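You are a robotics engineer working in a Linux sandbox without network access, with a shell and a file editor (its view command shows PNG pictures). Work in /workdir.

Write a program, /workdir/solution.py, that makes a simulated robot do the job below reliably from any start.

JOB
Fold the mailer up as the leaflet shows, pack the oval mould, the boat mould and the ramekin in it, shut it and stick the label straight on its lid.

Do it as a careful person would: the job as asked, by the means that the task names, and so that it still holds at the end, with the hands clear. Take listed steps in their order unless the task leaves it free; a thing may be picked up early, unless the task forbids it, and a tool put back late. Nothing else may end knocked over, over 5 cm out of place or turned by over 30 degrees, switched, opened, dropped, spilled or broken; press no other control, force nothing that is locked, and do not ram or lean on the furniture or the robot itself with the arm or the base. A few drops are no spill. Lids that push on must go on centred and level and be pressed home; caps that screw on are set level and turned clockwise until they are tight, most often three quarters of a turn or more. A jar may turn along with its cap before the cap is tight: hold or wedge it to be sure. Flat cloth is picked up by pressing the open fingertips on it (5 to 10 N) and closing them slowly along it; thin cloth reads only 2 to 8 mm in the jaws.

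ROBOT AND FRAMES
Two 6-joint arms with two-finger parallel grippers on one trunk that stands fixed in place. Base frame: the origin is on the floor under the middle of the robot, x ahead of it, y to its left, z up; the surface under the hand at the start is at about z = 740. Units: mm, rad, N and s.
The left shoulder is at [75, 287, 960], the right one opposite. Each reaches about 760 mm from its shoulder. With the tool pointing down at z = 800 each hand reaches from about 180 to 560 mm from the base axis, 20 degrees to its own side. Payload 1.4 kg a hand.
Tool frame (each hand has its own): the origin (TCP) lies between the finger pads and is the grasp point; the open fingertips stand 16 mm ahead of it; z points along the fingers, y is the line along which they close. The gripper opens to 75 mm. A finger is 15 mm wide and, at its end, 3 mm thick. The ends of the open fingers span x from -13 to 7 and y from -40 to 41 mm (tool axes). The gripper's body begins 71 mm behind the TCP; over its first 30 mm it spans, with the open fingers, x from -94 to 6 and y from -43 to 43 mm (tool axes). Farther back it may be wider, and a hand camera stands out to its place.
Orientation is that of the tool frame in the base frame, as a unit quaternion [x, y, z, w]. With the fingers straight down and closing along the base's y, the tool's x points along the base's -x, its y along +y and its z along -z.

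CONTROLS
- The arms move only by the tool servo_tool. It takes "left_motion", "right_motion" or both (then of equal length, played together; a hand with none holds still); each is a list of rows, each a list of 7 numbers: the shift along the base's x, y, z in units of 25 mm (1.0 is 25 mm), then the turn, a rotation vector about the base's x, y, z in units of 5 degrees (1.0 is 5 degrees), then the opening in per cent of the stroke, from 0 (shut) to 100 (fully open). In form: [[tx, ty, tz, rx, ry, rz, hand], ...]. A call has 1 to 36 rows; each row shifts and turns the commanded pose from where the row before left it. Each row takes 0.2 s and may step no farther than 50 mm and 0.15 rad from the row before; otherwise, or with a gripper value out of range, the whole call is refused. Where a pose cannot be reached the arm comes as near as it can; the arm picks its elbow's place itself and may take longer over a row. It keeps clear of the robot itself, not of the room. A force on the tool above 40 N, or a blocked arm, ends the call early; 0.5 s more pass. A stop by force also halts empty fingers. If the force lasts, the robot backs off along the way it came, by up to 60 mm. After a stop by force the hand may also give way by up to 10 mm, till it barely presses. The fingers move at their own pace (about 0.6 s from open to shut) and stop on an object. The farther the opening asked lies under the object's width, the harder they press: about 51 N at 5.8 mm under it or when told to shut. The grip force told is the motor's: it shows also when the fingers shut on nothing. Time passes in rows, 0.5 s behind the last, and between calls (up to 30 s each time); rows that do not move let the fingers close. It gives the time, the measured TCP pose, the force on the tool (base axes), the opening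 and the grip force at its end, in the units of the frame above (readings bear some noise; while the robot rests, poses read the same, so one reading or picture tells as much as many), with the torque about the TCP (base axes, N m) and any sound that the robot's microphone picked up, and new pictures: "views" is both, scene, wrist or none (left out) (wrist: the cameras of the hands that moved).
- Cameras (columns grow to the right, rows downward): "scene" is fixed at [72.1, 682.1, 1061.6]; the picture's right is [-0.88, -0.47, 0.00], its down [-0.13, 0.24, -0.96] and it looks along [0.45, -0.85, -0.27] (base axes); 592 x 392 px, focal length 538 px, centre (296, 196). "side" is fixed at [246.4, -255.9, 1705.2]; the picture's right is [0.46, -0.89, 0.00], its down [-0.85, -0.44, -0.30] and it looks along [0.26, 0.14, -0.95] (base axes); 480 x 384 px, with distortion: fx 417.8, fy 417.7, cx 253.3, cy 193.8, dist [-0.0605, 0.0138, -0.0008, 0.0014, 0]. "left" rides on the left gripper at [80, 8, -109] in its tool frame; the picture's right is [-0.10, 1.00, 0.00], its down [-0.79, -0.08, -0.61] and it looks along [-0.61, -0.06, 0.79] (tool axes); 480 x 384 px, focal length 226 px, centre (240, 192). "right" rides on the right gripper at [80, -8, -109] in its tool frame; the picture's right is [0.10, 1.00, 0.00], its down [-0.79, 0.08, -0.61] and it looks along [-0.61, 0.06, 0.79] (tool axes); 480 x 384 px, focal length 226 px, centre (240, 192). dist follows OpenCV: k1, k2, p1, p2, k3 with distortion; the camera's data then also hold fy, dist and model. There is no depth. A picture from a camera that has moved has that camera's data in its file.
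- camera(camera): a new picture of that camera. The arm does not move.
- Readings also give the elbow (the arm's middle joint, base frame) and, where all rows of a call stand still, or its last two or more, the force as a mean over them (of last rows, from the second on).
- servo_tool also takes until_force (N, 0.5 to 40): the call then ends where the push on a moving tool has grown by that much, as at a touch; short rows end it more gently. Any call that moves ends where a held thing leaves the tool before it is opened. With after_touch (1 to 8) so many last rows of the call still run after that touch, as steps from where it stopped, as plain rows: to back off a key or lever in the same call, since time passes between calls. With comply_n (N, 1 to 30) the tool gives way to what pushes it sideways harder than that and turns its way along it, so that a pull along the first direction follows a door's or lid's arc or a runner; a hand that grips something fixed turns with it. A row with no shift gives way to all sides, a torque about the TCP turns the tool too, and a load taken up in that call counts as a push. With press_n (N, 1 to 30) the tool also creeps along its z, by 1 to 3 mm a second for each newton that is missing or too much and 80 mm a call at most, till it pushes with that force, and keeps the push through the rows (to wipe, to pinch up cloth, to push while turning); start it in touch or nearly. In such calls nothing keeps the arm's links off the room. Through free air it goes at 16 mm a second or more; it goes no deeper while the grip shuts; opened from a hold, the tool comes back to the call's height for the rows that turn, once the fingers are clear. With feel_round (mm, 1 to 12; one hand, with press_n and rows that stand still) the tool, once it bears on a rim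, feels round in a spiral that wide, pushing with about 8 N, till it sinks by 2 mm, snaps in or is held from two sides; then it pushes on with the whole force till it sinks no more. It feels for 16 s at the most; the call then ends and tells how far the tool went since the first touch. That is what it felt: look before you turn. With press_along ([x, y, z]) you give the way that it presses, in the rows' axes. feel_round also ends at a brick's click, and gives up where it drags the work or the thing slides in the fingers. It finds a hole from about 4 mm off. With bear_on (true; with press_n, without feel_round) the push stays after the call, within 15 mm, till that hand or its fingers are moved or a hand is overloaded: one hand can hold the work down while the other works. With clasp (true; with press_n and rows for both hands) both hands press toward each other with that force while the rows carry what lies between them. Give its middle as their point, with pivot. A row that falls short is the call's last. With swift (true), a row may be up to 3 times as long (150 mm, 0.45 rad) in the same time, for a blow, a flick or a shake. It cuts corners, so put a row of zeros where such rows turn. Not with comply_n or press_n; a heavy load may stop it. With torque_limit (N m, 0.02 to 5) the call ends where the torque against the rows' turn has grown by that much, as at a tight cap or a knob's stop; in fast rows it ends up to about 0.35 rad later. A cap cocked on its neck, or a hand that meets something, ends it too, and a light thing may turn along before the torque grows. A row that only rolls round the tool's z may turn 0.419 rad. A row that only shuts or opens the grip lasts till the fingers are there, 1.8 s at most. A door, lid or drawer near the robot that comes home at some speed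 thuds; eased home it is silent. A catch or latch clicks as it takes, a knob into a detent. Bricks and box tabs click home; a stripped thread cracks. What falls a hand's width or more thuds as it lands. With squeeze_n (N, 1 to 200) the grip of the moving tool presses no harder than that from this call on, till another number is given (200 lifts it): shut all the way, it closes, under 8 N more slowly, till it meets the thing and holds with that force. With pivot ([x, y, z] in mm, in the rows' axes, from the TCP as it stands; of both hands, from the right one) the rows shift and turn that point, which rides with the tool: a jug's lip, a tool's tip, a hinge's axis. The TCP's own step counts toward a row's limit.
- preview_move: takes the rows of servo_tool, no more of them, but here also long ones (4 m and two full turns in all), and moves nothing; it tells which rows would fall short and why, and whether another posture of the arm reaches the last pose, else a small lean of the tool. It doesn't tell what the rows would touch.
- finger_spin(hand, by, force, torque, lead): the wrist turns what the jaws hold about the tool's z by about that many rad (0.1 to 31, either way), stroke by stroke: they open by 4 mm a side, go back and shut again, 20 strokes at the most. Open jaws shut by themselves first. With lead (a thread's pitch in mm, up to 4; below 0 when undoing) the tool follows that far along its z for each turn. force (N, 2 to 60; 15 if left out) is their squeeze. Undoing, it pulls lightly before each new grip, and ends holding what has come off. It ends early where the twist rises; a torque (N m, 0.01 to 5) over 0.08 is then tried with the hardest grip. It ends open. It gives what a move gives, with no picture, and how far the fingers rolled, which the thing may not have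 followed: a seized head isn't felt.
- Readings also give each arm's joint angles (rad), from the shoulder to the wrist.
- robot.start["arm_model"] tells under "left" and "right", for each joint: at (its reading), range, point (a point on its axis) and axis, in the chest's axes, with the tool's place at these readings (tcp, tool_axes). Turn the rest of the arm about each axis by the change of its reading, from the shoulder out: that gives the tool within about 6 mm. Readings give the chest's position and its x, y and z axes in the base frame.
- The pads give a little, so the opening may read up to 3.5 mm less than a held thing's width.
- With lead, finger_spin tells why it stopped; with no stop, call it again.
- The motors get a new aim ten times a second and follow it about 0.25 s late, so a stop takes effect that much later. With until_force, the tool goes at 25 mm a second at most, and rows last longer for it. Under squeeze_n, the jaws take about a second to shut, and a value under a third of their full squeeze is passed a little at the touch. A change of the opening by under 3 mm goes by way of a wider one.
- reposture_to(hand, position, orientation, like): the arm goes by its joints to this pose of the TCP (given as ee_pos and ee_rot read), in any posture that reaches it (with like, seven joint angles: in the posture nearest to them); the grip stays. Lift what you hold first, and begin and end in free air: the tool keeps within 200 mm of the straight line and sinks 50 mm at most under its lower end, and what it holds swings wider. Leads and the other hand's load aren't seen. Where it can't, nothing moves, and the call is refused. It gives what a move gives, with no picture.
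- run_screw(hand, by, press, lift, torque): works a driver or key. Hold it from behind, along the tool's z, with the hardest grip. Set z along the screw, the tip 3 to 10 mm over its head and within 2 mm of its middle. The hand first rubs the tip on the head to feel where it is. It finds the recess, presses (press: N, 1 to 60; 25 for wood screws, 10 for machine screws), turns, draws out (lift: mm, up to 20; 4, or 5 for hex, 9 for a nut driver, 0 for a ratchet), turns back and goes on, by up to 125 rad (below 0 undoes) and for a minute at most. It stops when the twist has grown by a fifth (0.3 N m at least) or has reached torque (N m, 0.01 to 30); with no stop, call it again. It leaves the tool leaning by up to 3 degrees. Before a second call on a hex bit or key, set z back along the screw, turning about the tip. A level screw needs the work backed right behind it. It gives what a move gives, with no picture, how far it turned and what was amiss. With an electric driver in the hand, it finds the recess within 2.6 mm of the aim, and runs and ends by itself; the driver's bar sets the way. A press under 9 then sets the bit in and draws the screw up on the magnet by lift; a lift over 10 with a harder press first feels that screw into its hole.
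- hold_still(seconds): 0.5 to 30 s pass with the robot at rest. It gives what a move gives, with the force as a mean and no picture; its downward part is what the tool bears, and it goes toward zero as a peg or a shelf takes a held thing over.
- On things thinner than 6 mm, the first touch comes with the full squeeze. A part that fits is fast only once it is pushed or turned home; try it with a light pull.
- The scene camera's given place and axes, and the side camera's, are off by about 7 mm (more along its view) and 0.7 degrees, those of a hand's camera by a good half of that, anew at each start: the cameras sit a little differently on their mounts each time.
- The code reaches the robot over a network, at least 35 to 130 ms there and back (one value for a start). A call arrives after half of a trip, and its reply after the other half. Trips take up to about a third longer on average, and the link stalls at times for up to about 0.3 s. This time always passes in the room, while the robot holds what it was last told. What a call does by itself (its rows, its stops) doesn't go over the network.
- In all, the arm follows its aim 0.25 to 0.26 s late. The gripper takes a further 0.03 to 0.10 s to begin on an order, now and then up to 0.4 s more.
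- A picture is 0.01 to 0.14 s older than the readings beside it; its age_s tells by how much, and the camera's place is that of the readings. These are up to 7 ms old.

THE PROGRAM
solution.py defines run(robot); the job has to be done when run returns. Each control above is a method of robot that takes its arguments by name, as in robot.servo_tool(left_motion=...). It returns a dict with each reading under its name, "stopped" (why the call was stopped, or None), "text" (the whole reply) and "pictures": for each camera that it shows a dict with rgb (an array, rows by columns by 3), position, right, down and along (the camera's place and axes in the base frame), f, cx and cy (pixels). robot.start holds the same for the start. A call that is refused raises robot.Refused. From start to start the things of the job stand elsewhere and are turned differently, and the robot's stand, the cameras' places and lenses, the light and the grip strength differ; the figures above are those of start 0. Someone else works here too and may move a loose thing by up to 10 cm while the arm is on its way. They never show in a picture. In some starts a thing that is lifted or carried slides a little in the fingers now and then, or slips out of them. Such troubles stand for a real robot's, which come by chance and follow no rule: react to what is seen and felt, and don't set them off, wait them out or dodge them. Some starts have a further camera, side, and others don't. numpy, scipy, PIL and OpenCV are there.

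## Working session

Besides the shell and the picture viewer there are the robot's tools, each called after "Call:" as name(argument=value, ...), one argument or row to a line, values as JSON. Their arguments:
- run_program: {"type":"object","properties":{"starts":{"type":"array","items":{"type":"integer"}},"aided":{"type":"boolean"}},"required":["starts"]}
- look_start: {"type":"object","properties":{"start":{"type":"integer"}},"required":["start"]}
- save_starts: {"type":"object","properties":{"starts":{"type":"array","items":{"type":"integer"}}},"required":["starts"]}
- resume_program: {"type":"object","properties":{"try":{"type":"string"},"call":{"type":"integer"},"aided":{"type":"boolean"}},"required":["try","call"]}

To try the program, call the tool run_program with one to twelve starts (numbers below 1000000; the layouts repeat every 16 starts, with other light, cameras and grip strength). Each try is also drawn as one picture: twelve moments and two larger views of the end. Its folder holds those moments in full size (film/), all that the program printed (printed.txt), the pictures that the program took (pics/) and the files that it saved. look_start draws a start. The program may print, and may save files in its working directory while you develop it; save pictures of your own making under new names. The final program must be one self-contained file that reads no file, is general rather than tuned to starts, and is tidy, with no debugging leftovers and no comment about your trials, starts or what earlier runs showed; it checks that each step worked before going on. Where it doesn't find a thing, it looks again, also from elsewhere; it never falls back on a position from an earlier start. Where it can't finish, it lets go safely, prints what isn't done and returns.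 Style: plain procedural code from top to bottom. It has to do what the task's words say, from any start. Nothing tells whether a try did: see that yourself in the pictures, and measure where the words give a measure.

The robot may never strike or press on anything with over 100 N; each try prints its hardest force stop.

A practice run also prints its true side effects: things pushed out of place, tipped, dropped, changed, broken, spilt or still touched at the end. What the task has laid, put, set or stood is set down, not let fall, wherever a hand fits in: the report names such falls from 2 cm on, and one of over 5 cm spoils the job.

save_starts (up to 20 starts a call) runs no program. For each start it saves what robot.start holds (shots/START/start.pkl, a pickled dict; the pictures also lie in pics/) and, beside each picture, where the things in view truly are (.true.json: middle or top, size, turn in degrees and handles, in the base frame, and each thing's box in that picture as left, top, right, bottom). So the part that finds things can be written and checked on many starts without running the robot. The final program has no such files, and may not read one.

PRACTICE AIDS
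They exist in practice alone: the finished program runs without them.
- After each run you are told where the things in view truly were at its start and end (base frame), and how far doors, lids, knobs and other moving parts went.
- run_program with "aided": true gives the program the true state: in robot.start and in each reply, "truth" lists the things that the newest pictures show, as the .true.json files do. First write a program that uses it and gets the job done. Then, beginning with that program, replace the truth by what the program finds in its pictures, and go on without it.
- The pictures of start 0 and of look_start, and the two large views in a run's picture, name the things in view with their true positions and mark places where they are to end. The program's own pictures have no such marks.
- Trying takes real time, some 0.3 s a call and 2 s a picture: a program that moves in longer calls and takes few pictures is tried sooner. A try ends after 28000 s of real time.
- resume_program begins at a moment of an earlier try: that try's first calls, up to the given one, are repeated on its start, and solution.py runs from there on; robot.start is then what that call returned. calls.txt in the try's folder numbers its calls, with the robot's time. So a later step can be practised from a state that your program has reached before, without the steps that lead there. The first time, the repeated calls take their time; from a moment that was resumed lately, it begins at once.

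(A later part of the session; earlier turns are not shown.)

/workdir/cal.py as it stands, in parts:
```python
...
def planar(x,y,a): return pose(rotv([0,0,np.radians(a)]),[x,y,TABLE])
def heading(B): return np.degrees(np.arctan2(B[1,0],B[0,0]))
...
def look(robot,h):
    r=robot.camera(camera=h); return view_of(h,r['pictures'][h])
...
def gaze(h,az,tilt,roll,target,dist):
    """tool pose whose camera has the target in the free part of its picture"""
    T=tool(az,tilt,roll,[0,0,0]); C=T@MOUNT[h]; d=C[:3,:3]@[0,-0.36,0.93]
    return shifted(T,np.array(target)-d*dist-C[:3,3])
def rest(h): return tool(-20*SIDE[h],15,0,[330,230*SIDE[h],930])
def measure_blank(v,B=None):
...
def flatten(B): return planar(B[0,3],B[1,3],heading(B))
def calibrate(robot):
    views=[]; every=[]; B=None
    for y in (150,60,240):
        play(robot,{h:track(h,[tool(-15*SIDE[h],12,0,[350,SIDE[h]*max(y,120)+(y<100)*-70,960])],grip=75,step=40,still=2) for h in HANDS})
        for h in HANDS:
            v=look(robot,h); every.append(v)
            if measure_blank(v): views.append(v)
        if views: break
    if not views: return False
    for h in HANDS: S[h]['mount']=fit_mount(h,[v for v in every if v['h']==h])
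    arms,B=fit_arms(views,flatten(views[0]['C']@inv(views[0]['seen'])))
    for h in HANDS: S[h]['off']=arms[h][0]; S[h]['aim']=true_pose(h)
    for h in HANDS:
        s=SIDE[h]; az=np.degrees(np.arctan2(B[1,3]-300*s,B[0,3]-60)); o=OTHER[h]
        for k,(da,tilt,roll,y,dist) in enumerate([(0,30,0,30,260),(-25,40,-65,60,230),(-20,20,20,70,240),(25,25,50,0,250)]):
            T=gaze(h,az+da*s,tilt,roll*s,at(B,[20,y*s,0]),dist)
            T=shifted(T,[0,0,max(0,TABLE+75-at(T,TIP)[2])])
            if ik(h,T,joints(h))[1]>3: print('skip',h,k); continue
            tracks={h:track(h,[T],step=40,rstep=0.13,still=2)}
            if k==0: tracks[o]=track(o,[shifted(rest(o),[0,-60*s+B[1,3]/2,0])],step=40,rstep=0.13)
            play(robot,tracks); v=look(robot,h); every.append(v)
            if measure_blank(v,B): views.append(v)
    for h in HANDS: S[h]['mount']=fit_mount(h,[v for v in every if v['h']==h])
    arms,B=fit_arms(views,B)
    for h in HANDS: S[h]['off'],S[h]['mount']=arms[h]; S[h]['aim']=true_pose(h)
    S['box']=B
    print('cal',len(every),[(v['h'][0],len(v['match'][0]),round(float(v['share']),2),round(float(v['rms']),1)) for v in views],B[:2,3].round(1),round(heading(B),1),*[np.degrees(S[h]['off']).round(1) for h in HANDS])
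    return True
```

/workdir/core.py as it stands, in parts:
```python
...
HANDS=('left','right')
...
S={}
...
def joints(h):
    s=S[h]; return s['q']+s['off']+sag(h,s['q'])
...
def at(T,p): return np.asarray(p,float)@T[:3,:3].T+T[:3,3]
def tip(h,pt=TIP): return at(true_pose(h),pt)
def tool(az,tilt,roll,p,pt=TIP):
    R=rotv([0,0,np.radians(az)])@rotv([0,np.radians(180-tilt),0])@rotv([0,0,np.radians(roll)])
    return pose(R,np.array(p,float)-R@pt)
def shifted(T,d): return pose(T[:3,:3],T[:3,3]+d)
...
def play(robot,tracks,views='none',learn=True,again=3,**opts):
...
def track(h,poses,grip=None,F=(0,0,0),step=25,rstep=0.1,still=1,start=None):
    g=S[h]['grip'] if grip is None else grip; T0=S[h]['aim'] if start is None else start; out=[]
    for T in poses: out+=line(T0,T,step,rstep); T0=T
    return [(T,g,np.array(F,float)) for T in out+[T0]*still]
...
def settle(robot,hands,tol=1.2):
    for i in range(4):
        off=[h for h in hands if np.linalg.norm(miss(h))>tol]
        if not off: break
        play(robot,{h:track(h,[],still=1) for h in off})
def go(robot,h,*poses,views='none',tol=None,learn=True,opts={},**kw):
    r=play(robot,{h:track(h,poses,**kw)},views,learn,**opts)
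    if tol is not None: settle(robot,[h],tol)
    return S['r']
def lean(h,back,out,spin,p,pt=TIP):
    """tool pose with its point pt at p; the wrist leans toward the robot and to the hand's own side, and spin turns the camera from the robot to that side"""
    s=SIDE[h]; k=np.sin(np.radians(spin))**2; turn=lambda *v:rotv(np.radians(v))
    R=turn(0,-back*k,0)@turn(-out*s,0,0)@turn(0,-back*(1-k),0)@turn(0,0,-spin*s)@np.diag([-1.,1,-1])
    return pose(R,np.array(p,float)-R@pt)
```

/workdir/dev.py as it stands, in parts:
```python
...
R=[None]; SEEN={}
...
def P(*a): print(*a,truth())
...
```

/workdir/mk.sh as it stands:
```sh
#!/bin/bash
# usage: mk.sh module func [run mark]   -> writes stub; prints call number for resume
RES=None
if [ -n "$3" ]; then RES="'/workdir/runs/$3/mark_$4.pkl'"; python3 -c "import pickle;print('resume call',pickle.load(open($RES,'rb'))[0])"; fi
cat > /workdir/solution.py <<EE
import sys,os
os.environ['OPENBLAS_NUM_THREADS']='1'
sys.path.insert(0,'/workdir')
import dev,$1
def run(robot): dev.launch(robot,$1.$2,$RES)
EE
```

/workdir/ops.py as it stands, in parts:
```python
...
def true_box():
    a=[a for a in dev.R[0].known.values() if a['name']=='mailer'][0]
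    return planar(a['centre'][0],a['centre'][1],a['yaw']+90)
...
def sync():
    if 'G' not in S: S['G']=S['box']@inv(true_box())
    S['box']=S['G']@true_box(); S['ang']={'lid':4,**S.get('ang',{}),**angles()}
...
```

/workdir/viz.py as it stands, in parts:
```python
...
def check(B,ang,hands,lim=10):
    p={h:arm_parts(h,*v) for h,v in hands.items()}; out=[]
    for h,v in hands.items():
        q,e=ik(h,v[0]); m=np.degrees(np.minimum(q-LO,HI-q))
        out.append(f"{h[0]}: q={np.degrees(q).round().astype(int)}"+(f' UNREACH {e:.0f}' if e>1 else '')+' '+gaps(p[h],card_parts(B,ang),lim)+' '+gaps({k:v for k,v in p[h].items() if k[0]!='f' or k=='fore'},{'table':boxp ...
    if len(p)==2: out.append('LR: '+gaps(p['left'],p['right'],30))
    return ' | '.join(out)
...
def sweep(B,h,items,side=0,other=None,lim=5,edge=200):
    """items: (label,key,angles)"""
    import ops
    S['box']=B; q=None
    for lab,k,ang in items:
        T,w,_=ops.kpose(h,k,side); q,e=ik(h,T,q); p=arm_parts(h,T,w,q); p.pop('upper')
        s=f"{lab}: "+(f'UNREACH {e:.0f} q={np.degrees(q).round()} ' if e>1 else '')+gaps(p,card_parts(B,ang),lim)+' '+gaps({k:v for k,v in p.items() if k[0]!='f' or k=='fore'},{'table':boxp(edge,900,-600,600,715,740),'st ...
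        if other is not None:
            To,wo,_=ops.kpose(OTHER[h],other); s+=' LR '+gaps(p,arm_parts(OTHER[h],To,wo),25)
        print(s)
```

View /tmp/m.png

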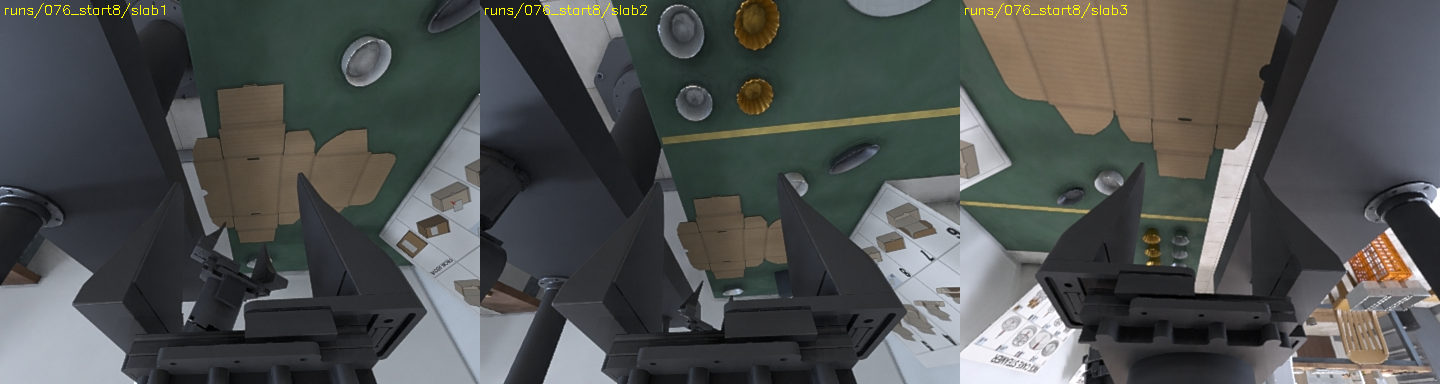

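```bash
cd /workdir
sed -i "s/boxp(-100,130,-450,450,850,920)/boxp(-100,165,-435,435,783,860)/g" viz.py
python3 - <<'E'
s=open('cal.py').read()
a=s.index('    for y in (150,60,240):'); b=s.index('    if not views: return False')
s=s[:a]+'''    for x,y,z,tilt in ((275,200,1000,-2),(400,210,990,16),(330,120,960,10)):
        if views and y<150: break
        play(robot,{h:track(h,[tool(-8*SIDE[h],tilt,0,[x,SIDE[h]*y-40,z])],grip=75,step=40,still=2) for h in HANDS})
        for h in HANDS:
            v=look(robot,h); every.append(v)
            if measure_blank(v): views.append(v)
'''+s[b:]
s=s.replace("    S['box']=B\n    print('cal'","    S['box']=B\n    for v in every: v['C']=fk(v['h'],v['q']+S[v['h']]['off'])[0]@S[v['h']]['mount']\n    S['views']=every\n    print('cal'")
s=s.replace("def calibrate(robot):\n    views=[]; every=[]; B=None","def calibrate(robot):\n    views=[]; every=[]")
open('cal.py','w').write(s)
E
cat > exp12.py <<'E'
from lid import *
import pickle,os
def thing(n): return [a for a in dev.R[0].known.values() if a['name']==n][0]
def slim(v): return {k:v[k] for k in('h','rgb','mask','C','width')}
def up(robot,h): go(robot,h,shifted(S[h]['aim'],[0,0,max(0,900-tip(h)[2])]),step=40,still=0)
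def drag(robot,B1,spots,F=6):
    B0=S['box']; pts={h:np.array([*spots[h],3]) for h in HANDS}
    T=lambda h,B,dz=0:lean(h,5,22,20,at(B,pts[h])+[0,0,dz])
    play(robot,{h:track(h,[T(h,B0,90),T(h,B0,12)],grip=0,step=35) for h in HANDS}); settle(robot,HANDS,2)
    play(robot,{h:track(h,[T(h,B0)],step=5,still=0)+[(T(h,B0),0,np.array([0,0,-F]))]*2 for h in HANDS})
    n=int(max(np.linalg.norm(at(B1,p)-at(B0,p)) for p in pts.values())/10)+2; a0,a1=heading(B0),heading(B1); tr={h:[] for h in HANDS}
    for t in np.r_[np.linspace(0,1,n)[1:],1,1]:
        B=planar(*(B0[:2,3]*(1-t)+B1[:2,3]*t),a0*(1-t)+a1*t)
        for h in HANDS:
            d=at(B1,pts[h])-at(B0,pts[h]); tr[h].append((T(h,B),0,np.r_[d[:2]/np.linalg.norm(d)*0.3*F,-F]))
    play(robot,tr); P('dragged',[at(inv(B1),tip(h)).round(1) for h in HANDS])
    play(robot,{h:track(h,[T(h,B1),T(h,B1,90)],step=15) for h in HANDS})
def run(robot):
    calibrate(robot); sync(); print(true_box()[:3,3],S['box'][:3,3]); out=dict(survey=[slim(v) for v in S['views']],G=S['G'],box=S['box'],close=[])
    start=int(os.getcwd().split('start')[1])%16
    play(robot,{h:track(h,[rest(h)],step=40) for h in HANDS})
    for n,h in(('boat mould',L),('ramekin',L),('oval mould',R),('label',R)):
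        a=thing(n); p=np.array(a['centre']); az=np.degrees(np.arctan2(p[1]-300*SIDE[h],p[0]-60))
        for tilt in(3,12,22,32):
            T=gaze(h,az,tilt,0,p,250)
            if ik(h,T,joints(h))[1]<1: break
        go(robot,h,T,step=40,rstep=0.13,still=2); out['close'].append((n,slim(look(robot,h))))
        if n!='label':
            yaw=(a['yaw']+180)%180-90 if n!='ramekin' else az
            T=planar(*p[:2],yaw)@(lean(h,36,8,0,[0,0,10]) if n!='ramekin' else lean(h,6,5,90,[-25,0,12])); T=shifted(T,[0,0,30]-T[:3,2]*100)
            if ik(h,T,joints(h))[1]<1: go(robot,h,T,step=40,rstep=0.13,still=2); out['close'].append((n,slim(look(robot,h))))
            else: print('no pregrasp',n,yaw)
        up(robot,h)
        if n in('ramekin','label'): go(robot,h,rest(h),step=40,rstep=0.13)
    out['truth']={a['name']:a for a in dev.R[0].known.values()}; pickle.dump(out,open('views.pkl','wb'))
    if start in(0,3,9):
        B=S['box']; B1=planar(B[0,3],B[1,3]/2,0); F={0:4,3:7,9:11}[start]; drag(robot,B1,{L:(0,110),R:(0,-110)},F)
        robot.camera(camera=L); sync(); print('target',B1[:2,3],'got',S['box'][:2,3],heading(S['box']))
E
./mk.sh exp12 run
```

```text
(no output)
```

Call:
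run_program(
  starts=[0,3,4,6,8,9,12,15],
  aided=true,
)

```text
start 0: the program ran to its end; ended at 84 s after 52 calls; force stops 0; side effects: none; picture: runs/077_start0/film.png
truly, at the start (base frame, mm): mailer middle [385.0, -49.0, 741.0], turned -116.0 degrees; oval mould middle [408.0, -349.0, 749.0], turned 83.0 degrees; mailer inside top [389.0, -50.0, 743.0], turned -116.0 degrees; boat mould middle [366.0, 231.0, 748.0], turned 139.0 degrees; ramekin middle [589.0, 131.0, 751.0], turned 111.0 degrees; label middle [522.0, -366.0, 815.0], turned -82.0 degrees; mailer right wall top middle [319.0, -183.0, 741.0], turned to -0.0 degrees (shut 90.0, open 0.0); mailer right inner wall middle [305.0, -211.0, 741.0], turned to -0.0 degrees (shut 90.0, open 0.0); mailer right outer wall middle [333.0, -154.0, 741.0], turned to -0.0 degrees (shut 90.0, open 0.0); mailer right back ear middle [408.0, -180.0, 741.0], turned to 0.0 degrees (shut 90.0, open 0.0); mailer right front ear middle [267.0, -110.0, 741.0], turned to -0.0 degrees (shut 90.0, open 0.0); mailer right lid wing middle [485.0, -208.0, 741.0], turned to 0.0 degrees (shut 90.0, open 0.0); mailer back wall middle [457.0, -85.0, 741.0], turned to -0.0 degrees (shut 90.0, open 0.0); mailer left front ear middle [362.0, 83.0, 741.0], turned to -0.0 degrees (shut 90.0, open 0.0); mailer front wall middle [313.0, -13.0, 741.0], turned to 0.0 degrees (shut 90.0, open 0.0); mailer lid middle [528.0, -120.0, 741.0], turned to -0.0 degrees (shut 90.0, open 0.0)
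truly, at the end (base frame, mm): mailer middle [385.0, -30.0, 742.0], turned -102.0 degrees; oval mould middle [408.0, -349.0, 749.0], turned 83.0 degrees; mailer inside top [389.0, -31.0, 743.0], turned -102.0 degrees; boat mould middle [366.0, 231.0, 748.0], turned 139.0 degrees; ramekin middle [589.0, 131.0, 751.0], turned 111.0 degrees; label middle [522.0, -366.0, 815.0], turned -82.0 degrees; mailer left outer wall middle [410.0, 85.0, 741.0], turned to -0.0 degrees (shut 90.0, open 0.0); mailer right outer wall middle [360.0, -145.0, 742.0], turned to -0.0 degrees (shut 90.0, open 0.0); mailer left wall top middle [417.0, 116.0, 742.0], turned to 0.2 degrees (shut 90.0, open 0.0); mailer right wall top middle [353.0, -176.0, 742.0], turned to 0.2 degrees (shut 90.0, open 0.0); mailer left front ear middle [331.0, 92.0, 742.0], turned to 0.1 degrees (shut 90.0, open 0.0); mailer right back ear middle [439.0, -152.0, 742.0], turned to 0.1 degrees (shut 90.0, open 0.0); mailer left inner wall middle [424.0, 147.0, 742.0], turned to 0.1 degrees (shut 90.0, open 0.0); mailer right inner wall middle [346.0, -207.0, 742.0], turned to -0.0 degrees (shut 90.0, open 0.0); mailer right front ear middle [285.0, -118.0, 742.0], turned to 0.1 degrees (shut 90.0, open 0.0); mailer left back ear middle [485.0, 58.0, 742.0], turned to 0.0 degrees (shut 90.0, open 0.0)
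truly, parts that move: mailer right wall top turns from 90 (shut) to 0 (open) degrees: -0 at the start, -0 to 0.2 on the way, 0.2 at the end; mailer right inner wall turns from 90 (shut) to 0 (open) degrees: -0 at the start, -0 to -0 on the way, -0 at the end; mailer right outer wall turns from 90 (shut) to 0 (open) degrees: -0 at the start, -0 to -0 on the way, -0 at the end; mailer right back ear turns from 90 (shut) to 0 (open) degrees: 0 at the start, 0 to 0.1 on the way, 0.1 at the end; mailer right front ear turns from 90 (shut) to 0 (open) degrees: -0 at the start, -0 to 0.1 on the way, 0.1 at the end; mailer right lid wing turns from 90 (shut) to 0 (open) degrees: 0 at the start, 0 to 0 on the way, 0 at the end; mailer back wall turns from 90 (shut) to 0 (open) degrees: -0 at the start, -0 to -0 on the way, -0 at the end; mailer left front ear turns from 90 (shut) to 0 (open) degrees: -0 at the start, -0 to 0.1 on the way, 0.1 at the end

start 3: the program ran to its end; ended at 83 s after 48 calls; force stops 0; side effects: none; picture: runs/077_start3/film.png
truly, at the start (base frame, mm): mailer middle [403.0, -59.0, 741.0], turned -123.0 degrees; oval mould middle [344.0, -502.0, 749.0], turned 21.0 degrees; mailer inside top [406.0, -61.0, 743.0], turned -123.0 degrees; boat mould middle [375.0, 155.0, 748.0], turned -144.0 degrees; ramekin middle [597.0, 59.0, 751.0], turned 32.0 degrees; label middle [503.0, -471.0, 815.0], turned -82.0 degrees; mailer front wall middle [336.0, -15.0, 741.0], turned to 0.0 degrees (shut 90.0, open 0.0); mailer right back ear middle [410.0, -192.0, 741.0], turned to 0.0 degrees (shut 90.0, open 0.0); mailer right inner wall middle [304.0, -210.0, 741.0], turned to -0.0 degrees (shut 90.0, open 0.0); mailer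 right wall top middle [321.0, -184.0, 741.0], turned to -0.0 degrees (shut 90.0, open 0.0); mailer right lid wing middle [483.0, -228.0, 741.0], turned to 0.0 degrees (shut 90.0, open 0.0); mailer right outer wall middle [339.0, -157.0, 741.0], turned to -0.0 degrees (shut 90.0, open 0.0); mailer left front ear middle [396.0, 74.0, 741.0], turned to -0.0 degrees (shut 90.0, open 0.0); mailer right front ear middle [278.0, -105.0, 741.0], turned to -0.0 degrees (shut 90.0, open 0.0); mailer left outer wall middle [467.0, 40.0, 741.0], turned to -0.0 degrees (shut 90.0, open 0.0); mailer back wall middle [470.0, -103.0, 741.0], turned to -0.0 degrees (shut 90.0, open 0.0)
truly, at the end (base frame, mm): mailer middle [395.0, -40.0, 742.0], turned -110.0 degrees; oval mould middle [344.0, -502.0, 749.0], turned 21.0 degrees; mailer inside top [399.0, -41.0, 743.0], turned -110.0 degrees; boat mould middle [375.0, 155.0, 748.0], turned -144.0 degrees; ramekin middle [597.0, 59.0, 751.0], turned 32.0 degrees; label middle [503.0, -471.0, 815.0], turned -82.0 degrees; mailer left front ear middle [356.0, 88.0, 742.0], turned to 0.0 degrees (shut 90.0, open 0.0); mailer left outer wall middle [434.0, 71.0, 742.0], turned to 0.0 degrees (shut 90.0, open 0.0); mailer left wall top middle [445.0, 101.0, 742.0], turned to 0.2 degrees (shut 90.0, open 0.0); mailer right back ear middle [433.0, -167.0, 742.0], turned to 0.1 degrees (shut 90.0, open 0.0); mailer right outer wall middle [356.0, -151.0, 742.0], turned to 0.0 degrees (shut 90.0, open 0.0); mailer left inner wall middle [456.0, 131.0, 742.0], turned to -0.0 degrees (shut 90.0, open 0.0); mailer right wall top middle [345.0, -181.0, 742.0], turned to 0.4 degrees (shut 90.0, open 0.0); mailer right inner wall middle [334.0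, -211.0, 742.0], turned to -0.0 degrees (shut 90.0, open 0.0); mailer back wall middle [471.0, -67.0, 742.0], turned to -0.0 degrees (shut 90.0, open 0.0); mailer left back ear middle [505.0, 35.0, 742.0], turned to 0.1 degrees (shut 90.0, open 0.0)
truly, parts that move: mailer front wall turns from 90 (shut) to 0 (open) degrees: 0 at the start, 0 to 0 on the way, 0 at the end; mailer right back ear turns from 90 (shut) to 0 (open) degrees: 0 at the start, 0 to 0.1 on the way, 0.1 at the end; mailer right inner wall turns from 90 (shut) to 0 (open) degrees: -0 at the start, -0 to -0 on the way, -0 at the end; mailer right wall top turns from 90 (shut) to 0 (open) degrees: -0 at the start, -0 to 0.4 on the way, 0.4 at the end; mailer right lid wing turns from 90 (shut) to 0 (open) degrees: 0 at the start, 0 to 0 on the way, 0 at the end; mailer right outer wall turns from 90 (shut) to 0 (open) degrees: -0 at the start, -0 to -0 on the way, 0 at the end; mailer left front ear turns from 90 (shut) to 0 (open) degrees: -0 at the start, -0 to -0 on the way, 0 at the end; mailer right front ear turns from 90 (shut) to 0 (open) degrees: -0 at the start, -0 to 0.1 on the way, 0.1 at the end

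start 4: the program ran to its end; ended at 75 s after 43 calls; force stops 0; side effects: none; picture: runs/077_start4/film.png
truly, at the start (base frame, mm): mailer middle [435.0, 0.0, 741.0], turned -70.0 degrees; oval mould middle [453.0, -289.0, 749.0], turned 83.0 degrees; mailer inside top [439.0, 2.0, 743.0], turned -70.0 degrees; boat mould middle [370.0, 246.0, 748.0], turned 138.0 degrees; ramekin middle [561.0, 153.0, 754.0], turned -17.0 degrees; label middle [568.0, -385.0, 815.0], turned -93.0 degrees; mailer left front ear middle [324.0, 74.0, 741.0], turned to -0.0 degrees (shut 90.0, open 0.0); mailer right front ear middle [398.0, -128.0, 741.0], turned to -0.0 degrees (shut 90.0, open 0.0); mailer left wall top middle [383.0, 141.0, 741.0], turned to 0.0 degrees (shut 90.0, open 0.0); mailer left outer wall middle [394.0, 111.0, 741.0], turned to 0.0 degrees (shut 90.0, open 0.0); mailer left inner wall middle [372.0, 170.0, 741.0], turned to 0.0 degrees (shut 90.0, open 0.0); mailer right outer wall middle [476.0, -110.0, 741.0], turned to -0.0 degrees (shut 90.0, open 0.0); mailer right wall top middle [487.0, -140.0, 741.0], turned to -0.0 degrees (shut 90.0, open 0.0); mailer front wall middle [360.0, -27.0, 741.0], turned to -0.0 degrees (shut 90.0, open 0.0); mailer right inner wall middle [498.0, -170.0, 741.0], turned to -0.0 degrees (shut 90.0, open 0.0); mailer left back ear middle [472.0, 128.0, 741.0], turned to 0.0 degrees (shut 90.0, open 0.0)
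truly, at the end (base frame, mm): mailer middle [435.0, 0.0, 741.0], turned -70.0 degrees; oval mould middle [453.0, -289.0, 749.0], turned 83.0 degrees; mailer inside top [439.0, 2.0, 743.0], turned -70.0 degrees; boat mould middle [370.0, 246.0, 748.0], turned 138.0 degrees; ramekin middle [561.0, 153.0, 754.0], turned -17.0 degrees; label middle [568.0, -385.0, 815.0], turned -93.0 degrees; mailer left inner wall middle [372.0, 170.0, 741.0], turned to 0.0 degrees (shut 90.0, open 0.0); plain silver cup middle [368.0, 350.0, 753.0], turned -128.0 degrees; mailer right front ear middle [398.0, -128.0, 741.0], turned to -0.0 degrees (shut 90.0, open 0.0); mailer left wall top middle [383.0, 141.0, 741.0], turned to 0.0 degrees (shut 90.0, open 0.0); mailer left outer wall middle [394.0, 111.0, 741.0], turned to 0.0 degrees (shut 90.0, open 0.0); fluted gold cup middle [444.0, 350.0, 753.0], turned -128.0 degrees; mailer left front ear middle [324.0, 74.0, 741.0], turned to -0.0 degrees (shut 90.0, open 0.0); mailer right inner wall middle [498.0, -170.0, 741.0], turned to -0.0 degrees (shut 90.0, open 0.0); mailer right wall top middle [487.0, -140.0, 741.0], turned to -0.0 degrees (shut 90.0, open 0.0); mailer right outer wall middle [476.0, -110.0, 741.0], turned to -0.0 degrees (shut 90.0, open 0.0)
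truly, parts that move: mailer left front ear turns from 90 (shut) to 0 (open) degrees: -0 at the start, -0 to -0 on the way, -0 at the end; mailer right front ear turns from 90 (shut) to 0 (open) degrees: -0 at the start, -0 to -0 on the way, -0 at the end; mailer left wall top turns from 90 (shut) to 0 (open) degrees: 0 at the start, 0 to 0 on the way, 0 at the end; mailer left outer wall turns from 90 (shut) to 0 (open) degrees: 0 at the start, 0 to 0 on the way, 0 at the end; mailer left inner wall turns from 90 (shut) to 0 (open) degrees: 0 at the start, 0 to 0 on the way, 0 at the end; mailer right outer wall turns from 90 (shut) to 0 (open) degrees: -0 at the start, -0 to -0 on the way, -0 at the end; mailer right wall top turns from 90 (shut) to 0 (open) degrees: -0 at the start, -0 to -0 on the way, -0 at the end; mailer front wall turns from 90 (shut) to 0 (open) degrees: -0 at the start, -0 to -0 on the way, -0 at the end

start 6: the program ran to its end; ended at 69 s after 41 calls; force stops 0; side effects: none; picture: runs/077_start6/film.png
truly, at the start (base frame, mm): mailer middle [393.0, -22.0, 741.0], turned -92.0 degrees; oval mould middle [298.0, -469.0, 749.0], turned -139.0 degrees; mailer inside top [397.0, -22.0, 743.0], turned -92.0 degrees; boat mould middle [447.0, 225.0, 748.0], turned 81.0 degrees; ramekin middle [594.0, 95.0, 753.0], turned -46.0 degrees; label middle [503.0, -381.0, 815.0], turned -74.0 degrees; mailer right inner wall middle [386.0, -203.0, 741.0], turned to 0.0 degrees (shut 90.0, open 0.0); mailer right wall top middle [387.0, -171.0, 741.0], turned to 0.0 degrees (shut 90.0, open 0.0); mailer right front ear middle [310.0, -126.0, 741.0], turned to -0.0 degrees (shut 90.0, open 0.0); plain silver cup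 middle [318.0, 450.0, 753.0], turned -154.0 degrees; mailer right outer wall middle [388.0, -139.0, 741.0], turned to -0.0 degrees (shut 90.0, open 0.0); plain silver cup middle [318.0, 375.0, 753.0], turned -141.0 degrees; plain silver cup middle [318.0, 525.0, 753.0], turned -167.0 degrees; fluted gold cup middle [394.0, 450.0, 753.0], turned -154.0 degrees; fluted gold cup middle [394.0, 375.0, 753.0], turned -141.0 degrees; plain silver cup middle [318.0, 300.0, 753.0], turned -128.0 degrees
truly, at the end (base frame, mm): mailer middle [393.0, -22.0, 741.0], turned -92.0 degrees; oval mould middle [298.0, -469.0, 749.0], turned -139.0 degrees; mailer inside top [397.0, -22.0, 743.0], turned -92.0 degrees; boat mould middle [447.0, 225.0, 748.0], turned 81.0 degrees; ramekin middle [594.0, 95.0, 753.0], turned -46.0 degrees; label middle [503.0, -381.0, 815.0], turned -74.0 degrees; plain silver cup middle [318.0, 300.0, 753.0], turned -128.0 degrees; mailer right inner wall middle [386.0, -203.0, 741.0], turned to 0.0 degrees (shut 90.0, open 0.0); fluted gold cup middle [394.0, 300.0, 753.0], turned -128.0 degrees; mailer right wall top middle [387.0, -171.0, 741.0], turned to 0.0 degrees (shut 90.0, open 0.0); mailer right outer wall middle [388.0, -139.0, 741.0], turned to -0.0 degrees (shut 90.0, open 0.0); mailer right front ear middle [310.0, -126.0, 741.0], turned to -0.0 degrees (shut 90.0, open 0.0); mailer left inner wall middle [401.0, 159.0, 741.0], turned to -0.0 degrees (shut 90.0, open 0.0); plain silver cup middle [318.0, 375.0, 753.0], turned -141.0 degrees; mailer left wall top middle [399.0, 128.0, 741.0], turned to -0.0 degrees (shut 90.0, open 0.0); fluted gold cup middle [394.0, 375.0, 753.0], turned -141.0 degrees
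truly, parts that move: mailer right inner wall turns from 90 (shut) to 0 (open) degrees: 0 at the start, 0 to 0 on the way, 0 at the end; mailer right wall top turns from 90 (shut) to 0 (open) degrees: 0 at the start, 0 to 0 on the way, 0 at the end; mailer right front ear turns from 90 (shut) to 0 (open) degrees: -0 at the start, -0 to -0 on the way, -0 at the end; mailer right outer wall turns from 90 (shut) to 0 (open) degrees: -0 at the start, -0 to -0 on the way, -0 at the end; mailer left front ear turns from 90 (shut) to 0 (open) degrees: -0 at the start, -0 to -0 on the way, -0 at the end; mailer left inner wall turns from 90 (shut) to 0 (open) degrees: -0 at the start, -0 to -0 on the way, -0 at the end; mailer left wall top turns from 90 (shut) to 0 (open) degrees: -0 at the start, -0 to -0 on the way, -0 at the end; mailer left outer wall turns from 90 (shut) to 0 (open) degrees: -0 at the start, -0 to -0 on the way, -0 at the end

start 8: the program ran to its end; ended at 75 s after 43 calls; force stops 0; side effects: none; picture: runs/077_start8/film.png
truly, at the start (base frame, mm): mailer middle [275.0, -117.0, 741.0], turned -90.0 degrees; oval mould middle [281.0, -426.0, 749.0], turned -66.0 degrees; mailer inside top [279.0, -117.0, 743.0], turned -90.0 degrees; boat mould middle [511.0, 170.0, 748.0], turned 128.0 degrees; ramekin middle [419.0, 116.0, 751.0], turned -2.0 degrees; label middle [448.0, -364.0, 815.0], turned -71.0 degrees; plain silver cup middle [268.0, 375.0, 753.0], turned -141.0 degrees; fluted gold cup middle [344.0, 375.0, 753.0], turned -141.0 degrees; plain silver cup middle [268.0, 450.0, 753.0], turned -154.0 degrees; mailer right wall top middle [276.0, -267.0, 741.0], turned to -0.0 degrees (shut 90.0, open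 0.0); fluted gold cup middle [344.0, 450.0, 753.0], turned -154.0 degrees; mailer right outer wall middle [276.0, -234.0, 741.0], turned to -0.0 degrees (shut 90.0, open 0.0); mailer right inner wall middle [276.0, -298.0, 741.0], turned to -0.0 degrees (shut 90.0, open 0.0); plain silver cup middle [268.0, 300.0, 753.0], turned -128.0 degrees; mailer right back ear middle [355.0, -224.0, 741.0], turned to 0.0 degrees (shut 90.0, open 0.0); fluted gold cup middle [344.0, 300.0, 753.0], turned -128.0 degrees
truly, at the end (base frame, mm): mailer middle [275.0, -117.0, 741.0], turned -90.0 degrees; oval mould middle [281.0, -426.0, 749.0], turned -66.0 degrees; mailer inside top [279.0, -117.0, 743.0], turned -90.0 degrees; boat mould middle [511.0, 170.0, 748.0], turned 128.0 degrees; ramekin middle [419.0, 116.0, 751.0], turned -2.0 degrees; label middle [448.0, -364.0, 815.0], turned -71.0 degrees; mailer right back ear middle [355.0, -224.0, 741.0], turned to 0.0 degrees (shut 90.0, open 0.0); mailer right outer wall middle [276.0, -234.0, 741.0], turned to -0.0 degrees (shut 90.0, open 0.0); mailer right wall top middle [276.0, -267.0, 741.0], turned to -0.0 degrees (shut 90.0, open 0.0); fluted gold cup middle [344.0, 300.0, 753.0], turned -128.0 degrees; mailer right inner wall middle [276.0, -298.0, 741.0], turned to -0.0 degrees (shut 90.0, open 0.0); plain silver cup middle [268.0, 300.0, 753.0], turned -128.0 degrees; mailer right lid wing middle [436.0, -214.0, 741.0], turned to 0.0 degrees (shut 90.0, open 0.0); mailer back wall middle [356.0, -116.0, 741.0], turned to -0.0 degrees (shut 90.0, open 0.0); mailer right front ear middle [197.0, -225.0, 741.0], turned to -0.0 degrees (shut 90.0, open 0.0); fluted gold cup middle [344.0, 375.0, 753.0], turned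 -141.0 degrees
truly, parts that move: mailer right wall top turns from 90 (shut) to 0 (open) degrees: -0 at the start, -0 to -0 on the way, -0 at the end; mailer right outer wall turns from 90 (shut) to 0 (open) degrees: -0 at the start, -0 to -0 on the way, -0 at the end; mailer right inner wall turns from 90 (shut) to 0 (open) degrees: -0 at the start, -0 to -0 on the way, -0 at the end; mailer right back ear turns from 90 (shut) to 0 (open) degrees: 0 at the start, 0 to 0 on the way, 0 at the end; mailer right front ear turns from 90 (shut) to 0 (open) degrees: -0 at the start, -0 to -0 on the way, -0 at the end; mailer left inner wall turns from 90 (shut) to 0 (open) degrees: -0 at the start, -0 to -0 on the way, -0 at the end; mailer left wall top turns from 90 (shut) to 0 (open) degrees: -0 at the start, -0 to -0 on the way, -0 at the end; mailer back wall turns from 90 (shut) to 0 (open) degrees: -0 at the start, -0 to -0 on the way, -0 at the end

start 9: the program ran to its end; ended at 92 s after 51 calls; force stops 0; side effects: none; picture: runs/077_start9/film.png
truly, at the start (base frame, mm): mailer middle [419.0, -167.0, 741.0], turned -55.0 degrees; oval mould middle [400.0, -396.0, 749.0], turned -60.0 degrees; mailer inside top [422.0, -165.0, 743.0], turned -55.0 degrees; boat mould middle [394.0, 113.0, 748.0], turned -74.0 degrees; ramekin middle [522.0, 109.0, 751.0], turned -141.0 degrees; label middle [581.0, -469.0, 815.0], turned -108.0 degrees; mailer left inner wall middle [315.0, -18.0, 741.0], turned to -0.0 degrees (shut 90.0, open 0.0); mailer left wall top middle [333.0, -44.0, 741.0], turned to -0.0 degrees (shut 90.0, open 0.0); mailer front wall middle [353.0, -213.0, 741.0], turned to 0.0 degrees (shut 90.0, open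 0.0); mailer left outer wall middle [352.0, -70.0, 741.0], turned to -0.0 degrees (shut 90.0, open 0.0); mailer left front ear middle [292.0, -124.0, 741.0], turned to -0.0 degrees (shut 90.0, open 0.0); mailer right front ear middle [415.0, -300.0, 741.0], turned to -0.0 degrees (shut 90.0, open 0.0); mailer left back ear middle [423.0, -34.0, 741.0], turned to 0.0 degrees (shut 90.0, open 0.0); mailer right outer wall middle [486.0, -264.0, 741.0], turned to -0.0 degrees (shut 90.0, open 0.0); mailer right wall top middle [504.0, -290.0, 741.0], turned to -0.0 degrees (shut 90.0, open 0.0); mailer left lid wing middle [494.0, 5.0, 741.0], turned to 0.0 degrees (shut 90.0, open 0.0)
truly, at the end (base frame, mm): mailer middle [418.0, -105.0, 742.0], turned -77.0 degrees; oval mould middle [400.0, -396.0, 749.0], turned -60.0 degrees; mailer inside top [422.0, -104.0, 743.0], turned -77.0 degrees; boat mould middle [395.0, 118.0, 748.0], turned -79.0 degrees; ramekin middle [522.0, 109.0, 751.0], turned -141.0 degrees; label middle [581.0, -469.0, 815.0], turned -108.0 degrees; mailer right outer wall middle [443.0, -220.0, 742.0], turned to -0.0 degrees (shut 90.0, open 0.0); mailer left outer wall middle [392.0, 9.0, 741.0], turned to -0.0 degrees (shut 90.0, open 0.0); mailer left wall top middle [385.0, 41.0, 742.0], turned to 0.4 degrees (shut 90.0, open 0.0); mailer right wall top middle [450.0, -252.0, 742.0], turned to 0.4 degrees (shut 90.0, open 0.0); mailer right front ear middle [364.0, -227.0, 742.0], turned to 0.1 degrees (shut 90.0, open 0.0); mailer left back ear middle [471.0, 17.0, 742.0], turned to 0.2 degrees (shut 90.0, open 0.0); mailer left inner wall middle [378.0, 72.0, 742.0], turned to -0.0 degrees (shut 90.0, open 0.0); mailer right inner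 wall middle [457.0, -282.0, 742.0], turned to -0.0 degrees (shut 90.0, open 0.0); mailer right back ear middle [518.0, -193.0, 742.0], turned to 0.1 degrees (shut 90.0, open 0.0); mailer left front ear middle [317.0, -18.0, 742.0], turned to 0.0 degrees (shut 90.0, open 0.0)
truly, parts that move: mailer left inner wall turns from 90 (shut) to 0 (open) degrees: -0 at the start, -0 to -0 on the way, -0 at the end; mailer left wall top turns from 90 (shut) to 0 (open) degrees: -0 at the start, -0 to 0.4 on the way, 0.4 at the end; mailer front wall turns from 90 (shut) to 0 (open) degrees: 0 at the start, 0 to 0 on the way, 0 at the end; mailer left outer wall turns from 90 (shut) to 0 (open) degrees: -0 at the start, -0 to -0 on the way, -0 at the end; mailer left front ear turns from 90 (shut) to 0 (open) degrees: -0 at the start, -0 to -0 on the way, 0 at the end; mailer right front ear turns from 90 (shut) to 0 (open) degrees: -0 at the start, -0 to 0.1 on the way, 0.1 at the end; mailer left back ear turns from 90 (shut) to 0 (open) degrees: 0 at the start, 0 to 0.2 on the way, 0.2 at the end; mailer right outer wall turns from 90 (shut) to 0 (open) degrees: -0 at the start, -0 to -0 on the way, -0 at the end

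start 12: the program ran to its end; ended at 72 s after 43 calls; force stops 0; side effects: none; picture: runs/077_start12/film.png
truly, at the start (base frame, mm): mailer middle [437.0, 12.0, 741.0], turned -60.0 degrees; oval mould middle [419.0, -245.0, 749.0], turned -64.0 degrees; mailer inside top [440.0, 14.0, 743.0], turned -60.0 degrees; boat mould middle [356.0, 181.0, 751.0], turned 27.0 degrees; ramekin middle [585.0, 287.0, 751.0], turned -96.0 degrees; label middle [516.0, -356.0, 815.0], turned -82.0 degrees; mailer left inner wall middle [347.0, 169.0, 741.0], turned to 0.0 degrees (shut 90.0, open 0.0); mailer left wall top middle [363.0, 142.0, 741.0], turned to -0.0 degrees (shut 90.0, open 0.0); mailer left front ear middle [315.0, 66.0, 742.0], turned to -0.0 degrees (shut 90.0, open 0.0); mailer left outer wall middle [379.0, 114.0, 741.0], turned to -0.0 degrees (shut 90.0, open 0.0); mailer right front ear middle [422.0, -121.0, 741.0], turned to -0.0 degrees (shut 90.0, open 0.0); mailer front wall middle [367.0, -28.0, 741.0], turned to -0.0 degrees (shut 90.0, open 0.0); mailer left back ear middle [452.0, 144.0, 741.0], turned to 0.0 degrees (shut 90.0, open 0.0); mailer right outer wall middle [495.0, -90.0, 741.0], turned to -0.0 degrees (shut 90.0, open 0.0); mailer back wall middle [507.0, 52.0, 741.0], turned to -0.0 degrees (shut 90.0, open 0.0); mailer right wall top middle [511.0, -118.0, 741.0], turned to 0.0 degrees (shut 90.0, open 0.0)
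truly, at the end (base frame, mm): mailer middle [437.0, 12.0, 741.0], turned -60.0 degrees; oval mould middle [419.0, -245.0, 749.0], turned -64.0 degrees; mailer inside top [440.0, 14.0, 743.0], turned -60.0 degrees; boat mould middle [356.0, 181.0, 751.0], turned 27.0 degrees; ramekin middle [585.0, 287.0, 751.0], turned -96.0 degrees; label middle [516.0, -356.0, 815.0], turned -82.0 degrees; mailer left inner wall middle [347.0, 169.0, 741.0], turned to 0.0 degrees (shut 90.0, open 0.0); mailer left wall top middle [363.0, 142.0, 741.0], turned to -0.0 degrees (shut 90.0, open 0.0); mailer left outer wall middle [379.0, 114.0, 741.0], turned to -0.0 degrees (shut 90.0, open 0.0); mailer left back ear middle [452.0, 144.0, 741.0], turned to 0.0 degrees (shut 90.0, open 0.0); mailer right front ear middle [422.0, -121.0, 741.0], turned to -0.0 degrees (shut 90.0, open 0.0); mailer left front ear middle [315.0, 66.0, 742.0], turned to -0.0 degrees (shut 90.0, open 0.0); plain silver cup middle [368.0, 400.0, 753.0], turned -128.0 degrees; mailer left lid wing middle [527.0, 176.0, 741.0], turned to 0.0 degrees (shut 90.0, open 0.0); fluted gold cup middle [444.0, 400.0, 753.0], turned -128.0 degrees; mailer front wall middle [367.0, -28.0, 741.0], turned to -0.0 degrees (shut 90.0, open 0.0)
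truly, parts that move: mailer left inner wall turns from 90 (shut) to 0 (open) degrees: 0 at the start, 0 to 0 on the way, 0 at the end; mailer left wall top turns from 90 (shut) to 0 (open) degrees: -0 at the start, -0 to -0 on the way, -0 at the end; mailer left front ear turns from 90 (shut) to 0 (open) degrees: -0 at the start, -0 to -0 on the way, -0 at the end; mailer left outer wall turns from 90 (shut) to 0 (open) degrees: -0 at the start, -0 to -0 on the way, -0 at the end; mailer right front ear turns from 90 (shut) to 0 (open) degrees: -0 at the start, -0 to -0 on the way, -0 at the end; mailer front wall turns from 90 (shut) to 0 (open) degrees: -0 at the start, -0 to -0 on the way, -0 at the end; mailer left back ear turns from 90 (shut) to 0 (open) degrees: 0 at the start, 0 to 0 on the way, 0 at the end; mailer right outer wall turns from 90 (shut) to 0 (open) degrees: -0 at the start, -0 to -0 on the way, -0 at the end

start 15: the program ran to its end; ended at 67 s after 41 calls; force stops 0; side effects: none; picture: runs/077_start15/film.png
truly, at the start (base frame, mm): mailer middle [325.0, -41.0, 741.0], turned -57.0 degrees; oval mould middle [366.0, -331.0, 749.0], turned 49.0 degrees; mailer inside top [329.0, -39.0, 743.0], turned -57.0 degrees; boat mould middle [436.0, 140.0, 751.0], turned -15.0 degrees; ramekin middle [321.0, 251.0, 751.0], turned 89.0 degrees; label middle [450.0, -294.0, 815.0], turned -83.0 degrees; mailer right front ear middle [318.0, -174.0, 742.0], turned to -0.0 degrees (shut 90.0, open 0.0); mailer right wall top middle [408.0, -166.0, 741.0], turned to -0.0 degrees (shut 90.0, open 0.0); mailer right outer wall middle [390.0, -139.0, 741.0], turned to -0.0 degrees (shut 90.0, open 0.0); mailer right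 inner wall middle [425.0, -192.0, 741.0], turned to -0.0 degrees (shut 90.0, open 0.0); mailer left outer wall middle [261.0, 57.0, 741.0], turned to 0.0 degrees (shut 90.0, open 0.0); mailer left wall top middle [243.0, 84.0, 741.0], turned to 0.0 degrees (shut 90.0, open 0.0); label feeder middle [495.0, -289.0, 777.0], turned -83.0 degrees; mailer left back ear middle [333.0, 92.0, 741.0], turned to 0.0 degrees (shut 90.0, open 0.0); mailer left inner wall middle [226.0, 111.0, 741.0], turned to 0.0 degrees (shut 90.0, open 0.0); mailer front wall middle [258.0, -85.0, 741.0], turned to -0.0 degrees (shut 90.0, open 0.0)
truly, at the end (base frame, mm): mailer middle [325.0, -41.0, 741.0], turned -57.0 degrees; oval mould middle [366.0, -331.0, 749.0], turned 49.0 degrees; mailer inside top [329.0, -39.0, 743.0], turned -57.0 degrees; boat mould middle [436.0, 140.0, 751.0], turned -15.0 degrees; ramekin middle [321.0, 251.0, 751.0], turned 89.0 degrees; label middle [450.0, -294.0, 815.0], turned -83.0 degrees; mailer right front ear middle [318.0, -174.0, 742.0], turned to -0.0 degrees (shut 90.0, open 0.0); mailer right wall top middle [408.0, -166.0, 741.0], turned to -0.0 degrees (shut 90.0, open 0.0); mailer right inner wall middle [425.0, -192.0, 741.0], turned to -0.0 degrees (shut 90.0, open 0.0); fluted gold cup middle [344.0, 350.0, 753.0], turned -128.0 degrees; mailer right outer wall middle [390.0, -139.0, 741.0], turned to -0.0 degrees (shut 90.0, open 0.0); mailer left lid wing middle [405.0, 129.0, 741.0], turned to -0.0 degrees (shut 90.0, open 0.0); plain silver cup middle [268.0, 350.0, 753.0], turned -128.0 degrees; label feeder middle [495.0, -289.0, 777.0], turned -83.0 degrees; mailer left back ear middle [333.0, 92.0, 741.0], turned to 0.0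 degrees (shut 90.0, open 0.0); mailer left inner wall middle [226.0, 111.0, 741.0], turned to 0.0 degrees (shut 90.0, open 0.0)
truly, parts that move: mailer right front ear turns from 90 (shut) to 0 (open) degrees: -0 at the start, -0 to -0 on the way, -0 at the end; mailer right wall top turns from 90 (shut) to 0 (open) degrees: -0 at the start, -0 to -0 on the way, -0 at the end; mailer right outer wall turns from 90 (shut) to 0 (open) degrees: -0 at the start, -0 to -0 on the way, -0 at the end; mailer right inner wall turns from 90 (shut) to 0 (open) degrees: -0 at the start, -0 to -0 on the way, -0 at the end; mailer left outer wall turns from 90 (shut) to 0 (open) degrees: 0 at the start, 0 to 0 on the way, 0 at the end; mailer left wall top turns from 90 (shut) to 0 (open) degrees: 0 at the start, 0 to 0 on the way, 0 at the end; mailer left back ear turns from 90 (shut) to 0 (open) degrees: 0 at the start, 0 to 0 on the way, 0 at the end; mailer left inner wall turns from 90 (shut) to 0 (open) degrees: 0 at the start, 0 to 0 on the way, 0 at the end
```

```bash
cd /workdir; for d in runs/0{77..84}_*; do echo == $d; cut -c1-330 $d/out.txt | grep -v MARK; done 2>/dev/null
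```

```text
== runs/077_start0
22 cal 12 [('l', 218, 0.96, 0.5), ('r', 219, 0.92, 0.5), ('l', 160, 0.96, 0.9), ('r', 170, 0.98, 0.4), ('l', 187, 0.85, 1.3), ('l', 176, 0.93, 0.8), ('l', 154, 0.86, 0.5), ('l', 154, 0.89, 0.6), ('r', 179, 0.95, 0.9), ('r', 171, 0.89, 0.7), ('r', 162, 0.89, 0.7), ('r', 141, 0.94, 0.8)] [390.8 -44. ] -25.6 [-0.5 -0.4  0.3 -1.   0
22 [385. -49. 740.] [390.8 -44.  740. ]
50 dragged [array([  3.1, 109.4,   4.7]), array([ -18.5, -112.6,    3.8])]  @[385.0, -30.0, 741.0] -13 t0
52 target [390.8 -22. ] got [390.6 -25. ] -11.56099462796674
52 END real 101 cpu 17 sim None
== runs/077_start12
22 cal 12 [('l', 140, 0.9, 0.4), ('r', 161, 0.9, 0.5), ('l', 206, 0.97, 1.0), ('r', 190, 0.97, 0.7), ('l', 183, 0.95, 1.3), ('l', 178, 0.96, 0.5), ('l', 153, 0.93, 0.5), ('l', 163, 0.96, 0.7), ('r', 158, 0.79, 1.2), ('r', 160, 0.92, 0.7), ('r', 154, 0.81, 0.7), ('r', 148, 0.82, 0.9)] [428.8  26.7] 31.4 [-1.1 -0.5  1.2  2.8  2.1 
22 [437.  12. 740.] [428.8  26.7 740. ]
43 END real 93 cpu 17 sim 71.6
== runs/077_start15
22 cal 12 [('l', 202, 0.86, 0.5), ('r', 159, 0.75, 0.8), ('l', 156, 0.93, 0.9), ('r', 136, 0.92, 0.5), ('l', 161, 0.84, 1.3), ('l', 179, 0.95, 0.8), ('l', 118, 0.83, 0.6), ('l', 138, 0.9, 0.6), ('r', 162, 0.73, 1.1), ('r', 169, 0.88, 1.0), ('r', 140, 0.68, 0.5), ('r', 130, 0.68, 0.8)] [313.  -35.5] 34.4 [-0.6 -0.8  1.6  2.  -1.3
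22 [325. -41. 740.] [313.  -35.5 740. ]
25 no pregrasp boat mould 75.0
41 END real 85 cpu 16 sim 66.9
== runs/077_start3
22 cal 12 [('l', 210, 0.99, 0.6), ('r', 169, 0.99, 0.5), ('l', 177, 0.97, 0.9), ('r', 198, 0.98, 0.6), ('l', 178, 0.89, 0.9), ('l', 152, 0.89, 0.8), ('l', 160, 0.91, 0.5), ('l', 165, 0.94, 0.7), ('r', 189, 0.94, 0.6), ('r', 175, 0.88, 0.4), ('r', 172, 0.96, 0.4), ('r', 161, 0.94, 0.6)] [391.8 -61.9] -33.5 [ 0.4 -0.3  0.6  1.2 -0
22 [403. -59. 740.] [391.8 -61.9 740. ]
30 no pregrasp ramekin -24.170045660205645
46 dragged [array([  9.2, 104.3,   2.9]), array([ -30.1, -116.7,    1.9])]  @[396.0, -40.0, 741.0] -20 t0
48 target [391.8 -30.9] got [384.  -42.8] -20.521004583485894
48 END real 99 cpu 18 sim None
== runs/077_start4
22 cal 12 [('l', 207, 0.94, 0.6), ('r', 179, 0.99, 0.6), ('l', 197, 0.93, 0.6), ('r', 175, 0.9, 0.6), ('l', 184, 0.9, 1.1), ('l', 177, 0.88, 0.5), ('l', 184, 0.92, 0.5), ('l', 161, 0.93, 1.0), ('r', 184, 0.86, 0.8), ('r', 161, 0.84, 0.7), ('r', 161, 0.84, 0.4), ('r', 149, 0.83, 0.8)] [437.5 -11.3] 18.6 [ 1.2 -1.3  1.6 -3.8 -0.6 
22 [435.   0. 740.] [437.5 -11.3 740. ]
43 END real 87 cpu 17 sim 74.9
== runs/077_start6
22 cal 12 [('l', 206, 0.95, 0.6), ('r', 202, 1.0, 0.5), ('l', 132, 0.86, 1.1), ('r', 140, 0.88, 0.9), ('l', 171, 0.87, 1.5), ('l', 159, 0.77, 0.7), ('l', 178, 0.85, 0.9), ('l', 124, 0.77, 1.0), ('r', 169, 0.86, 1.2), ('r', 171, 0.81, 0.7), ('r', 184, 0.88, 0.6), ('r', 119, 0.78, 0.7)] [387.9 -28.9] -3.5 [ 2.4 -0.4  0.7 -1.6  2.5
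22 [393. -22. 740.] [387.9 -28.9 740. ]
30 no pregrasp ramekin -21.001552840414433
41 END real 90 cpu 17 sim 69.2
== runs/077_start8
22 cal 12 [('l', 122, 0.75, 0.6), ('r', 216, 0.84, 0.5), ('l', 89, 0.96, 1.1), ('r', 118, 0.96, 0.4), ('l', 160, 0.76, 0.8), ('l', 158, 0.77, 0.9), ('l', 157, 0.73, 0.8), ('l', 139, 0.78, 0.8), ('r', 169, 0.8, 0.8), ('r', 194, 0.91, 0.8), ('r', 176, 0.86, 0.7), ('r', 138, 0.78, 1.2)] [ 274.4 -117. ] 0.0 [ 1.  -0.4  1.  -1.8  1.6
22 [ 275. -117.  740.] [ 274.4 -117.   740. ]
37 STOP stopped in row 10 (right hand): the arm was blocked (forearm on someth
39 STOP stopped in row 1 (right hand): the arm was blocked; the commanded pose
43 END real 89 cpu 17 sim 75.0
== runs/077_start9
22 cal 12 [('l', 145, 0.79, 0.6), ('r', 100, 0.68, 0.4), ('l', 145, 0.98, 1.0), ('r', 186, 0.98, 0.3), ('l', 171, 0.86, 0.7), ('l', 180, 0.92, 0.5), ('l', 123, 0.75, 0.5), ('l', 134, 0.85, 0.8), ('r', 173, 0.95, 0.5), ('r', 156, 0.96, 0.3), ('r', 125, 0.72, 0.4), ('r', 136, 0.87, 0.7)] [ 408.5 -163.4] 34.6 [ 0.1 -1.2  2.   0.3  
22 [ 419. -167.  740.] [ 408.5 -163.4  740. ]
49 dragged [array([-10.1, 104.7,   1.9]), array([  13. , -119.7,    2.8])]  @[418.0, -105.0, 741.0] 13 t0
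51 target [408.5 -81.7] got [ 407.9 -101.4] 12.642417119909418
51 END real 111 cpu 18 sim None
== runs/078_*
== runs/079_*
== runs/080_*
== runs/081_*
== runs/082_*
== runs/083_*
== runs/084_*
```

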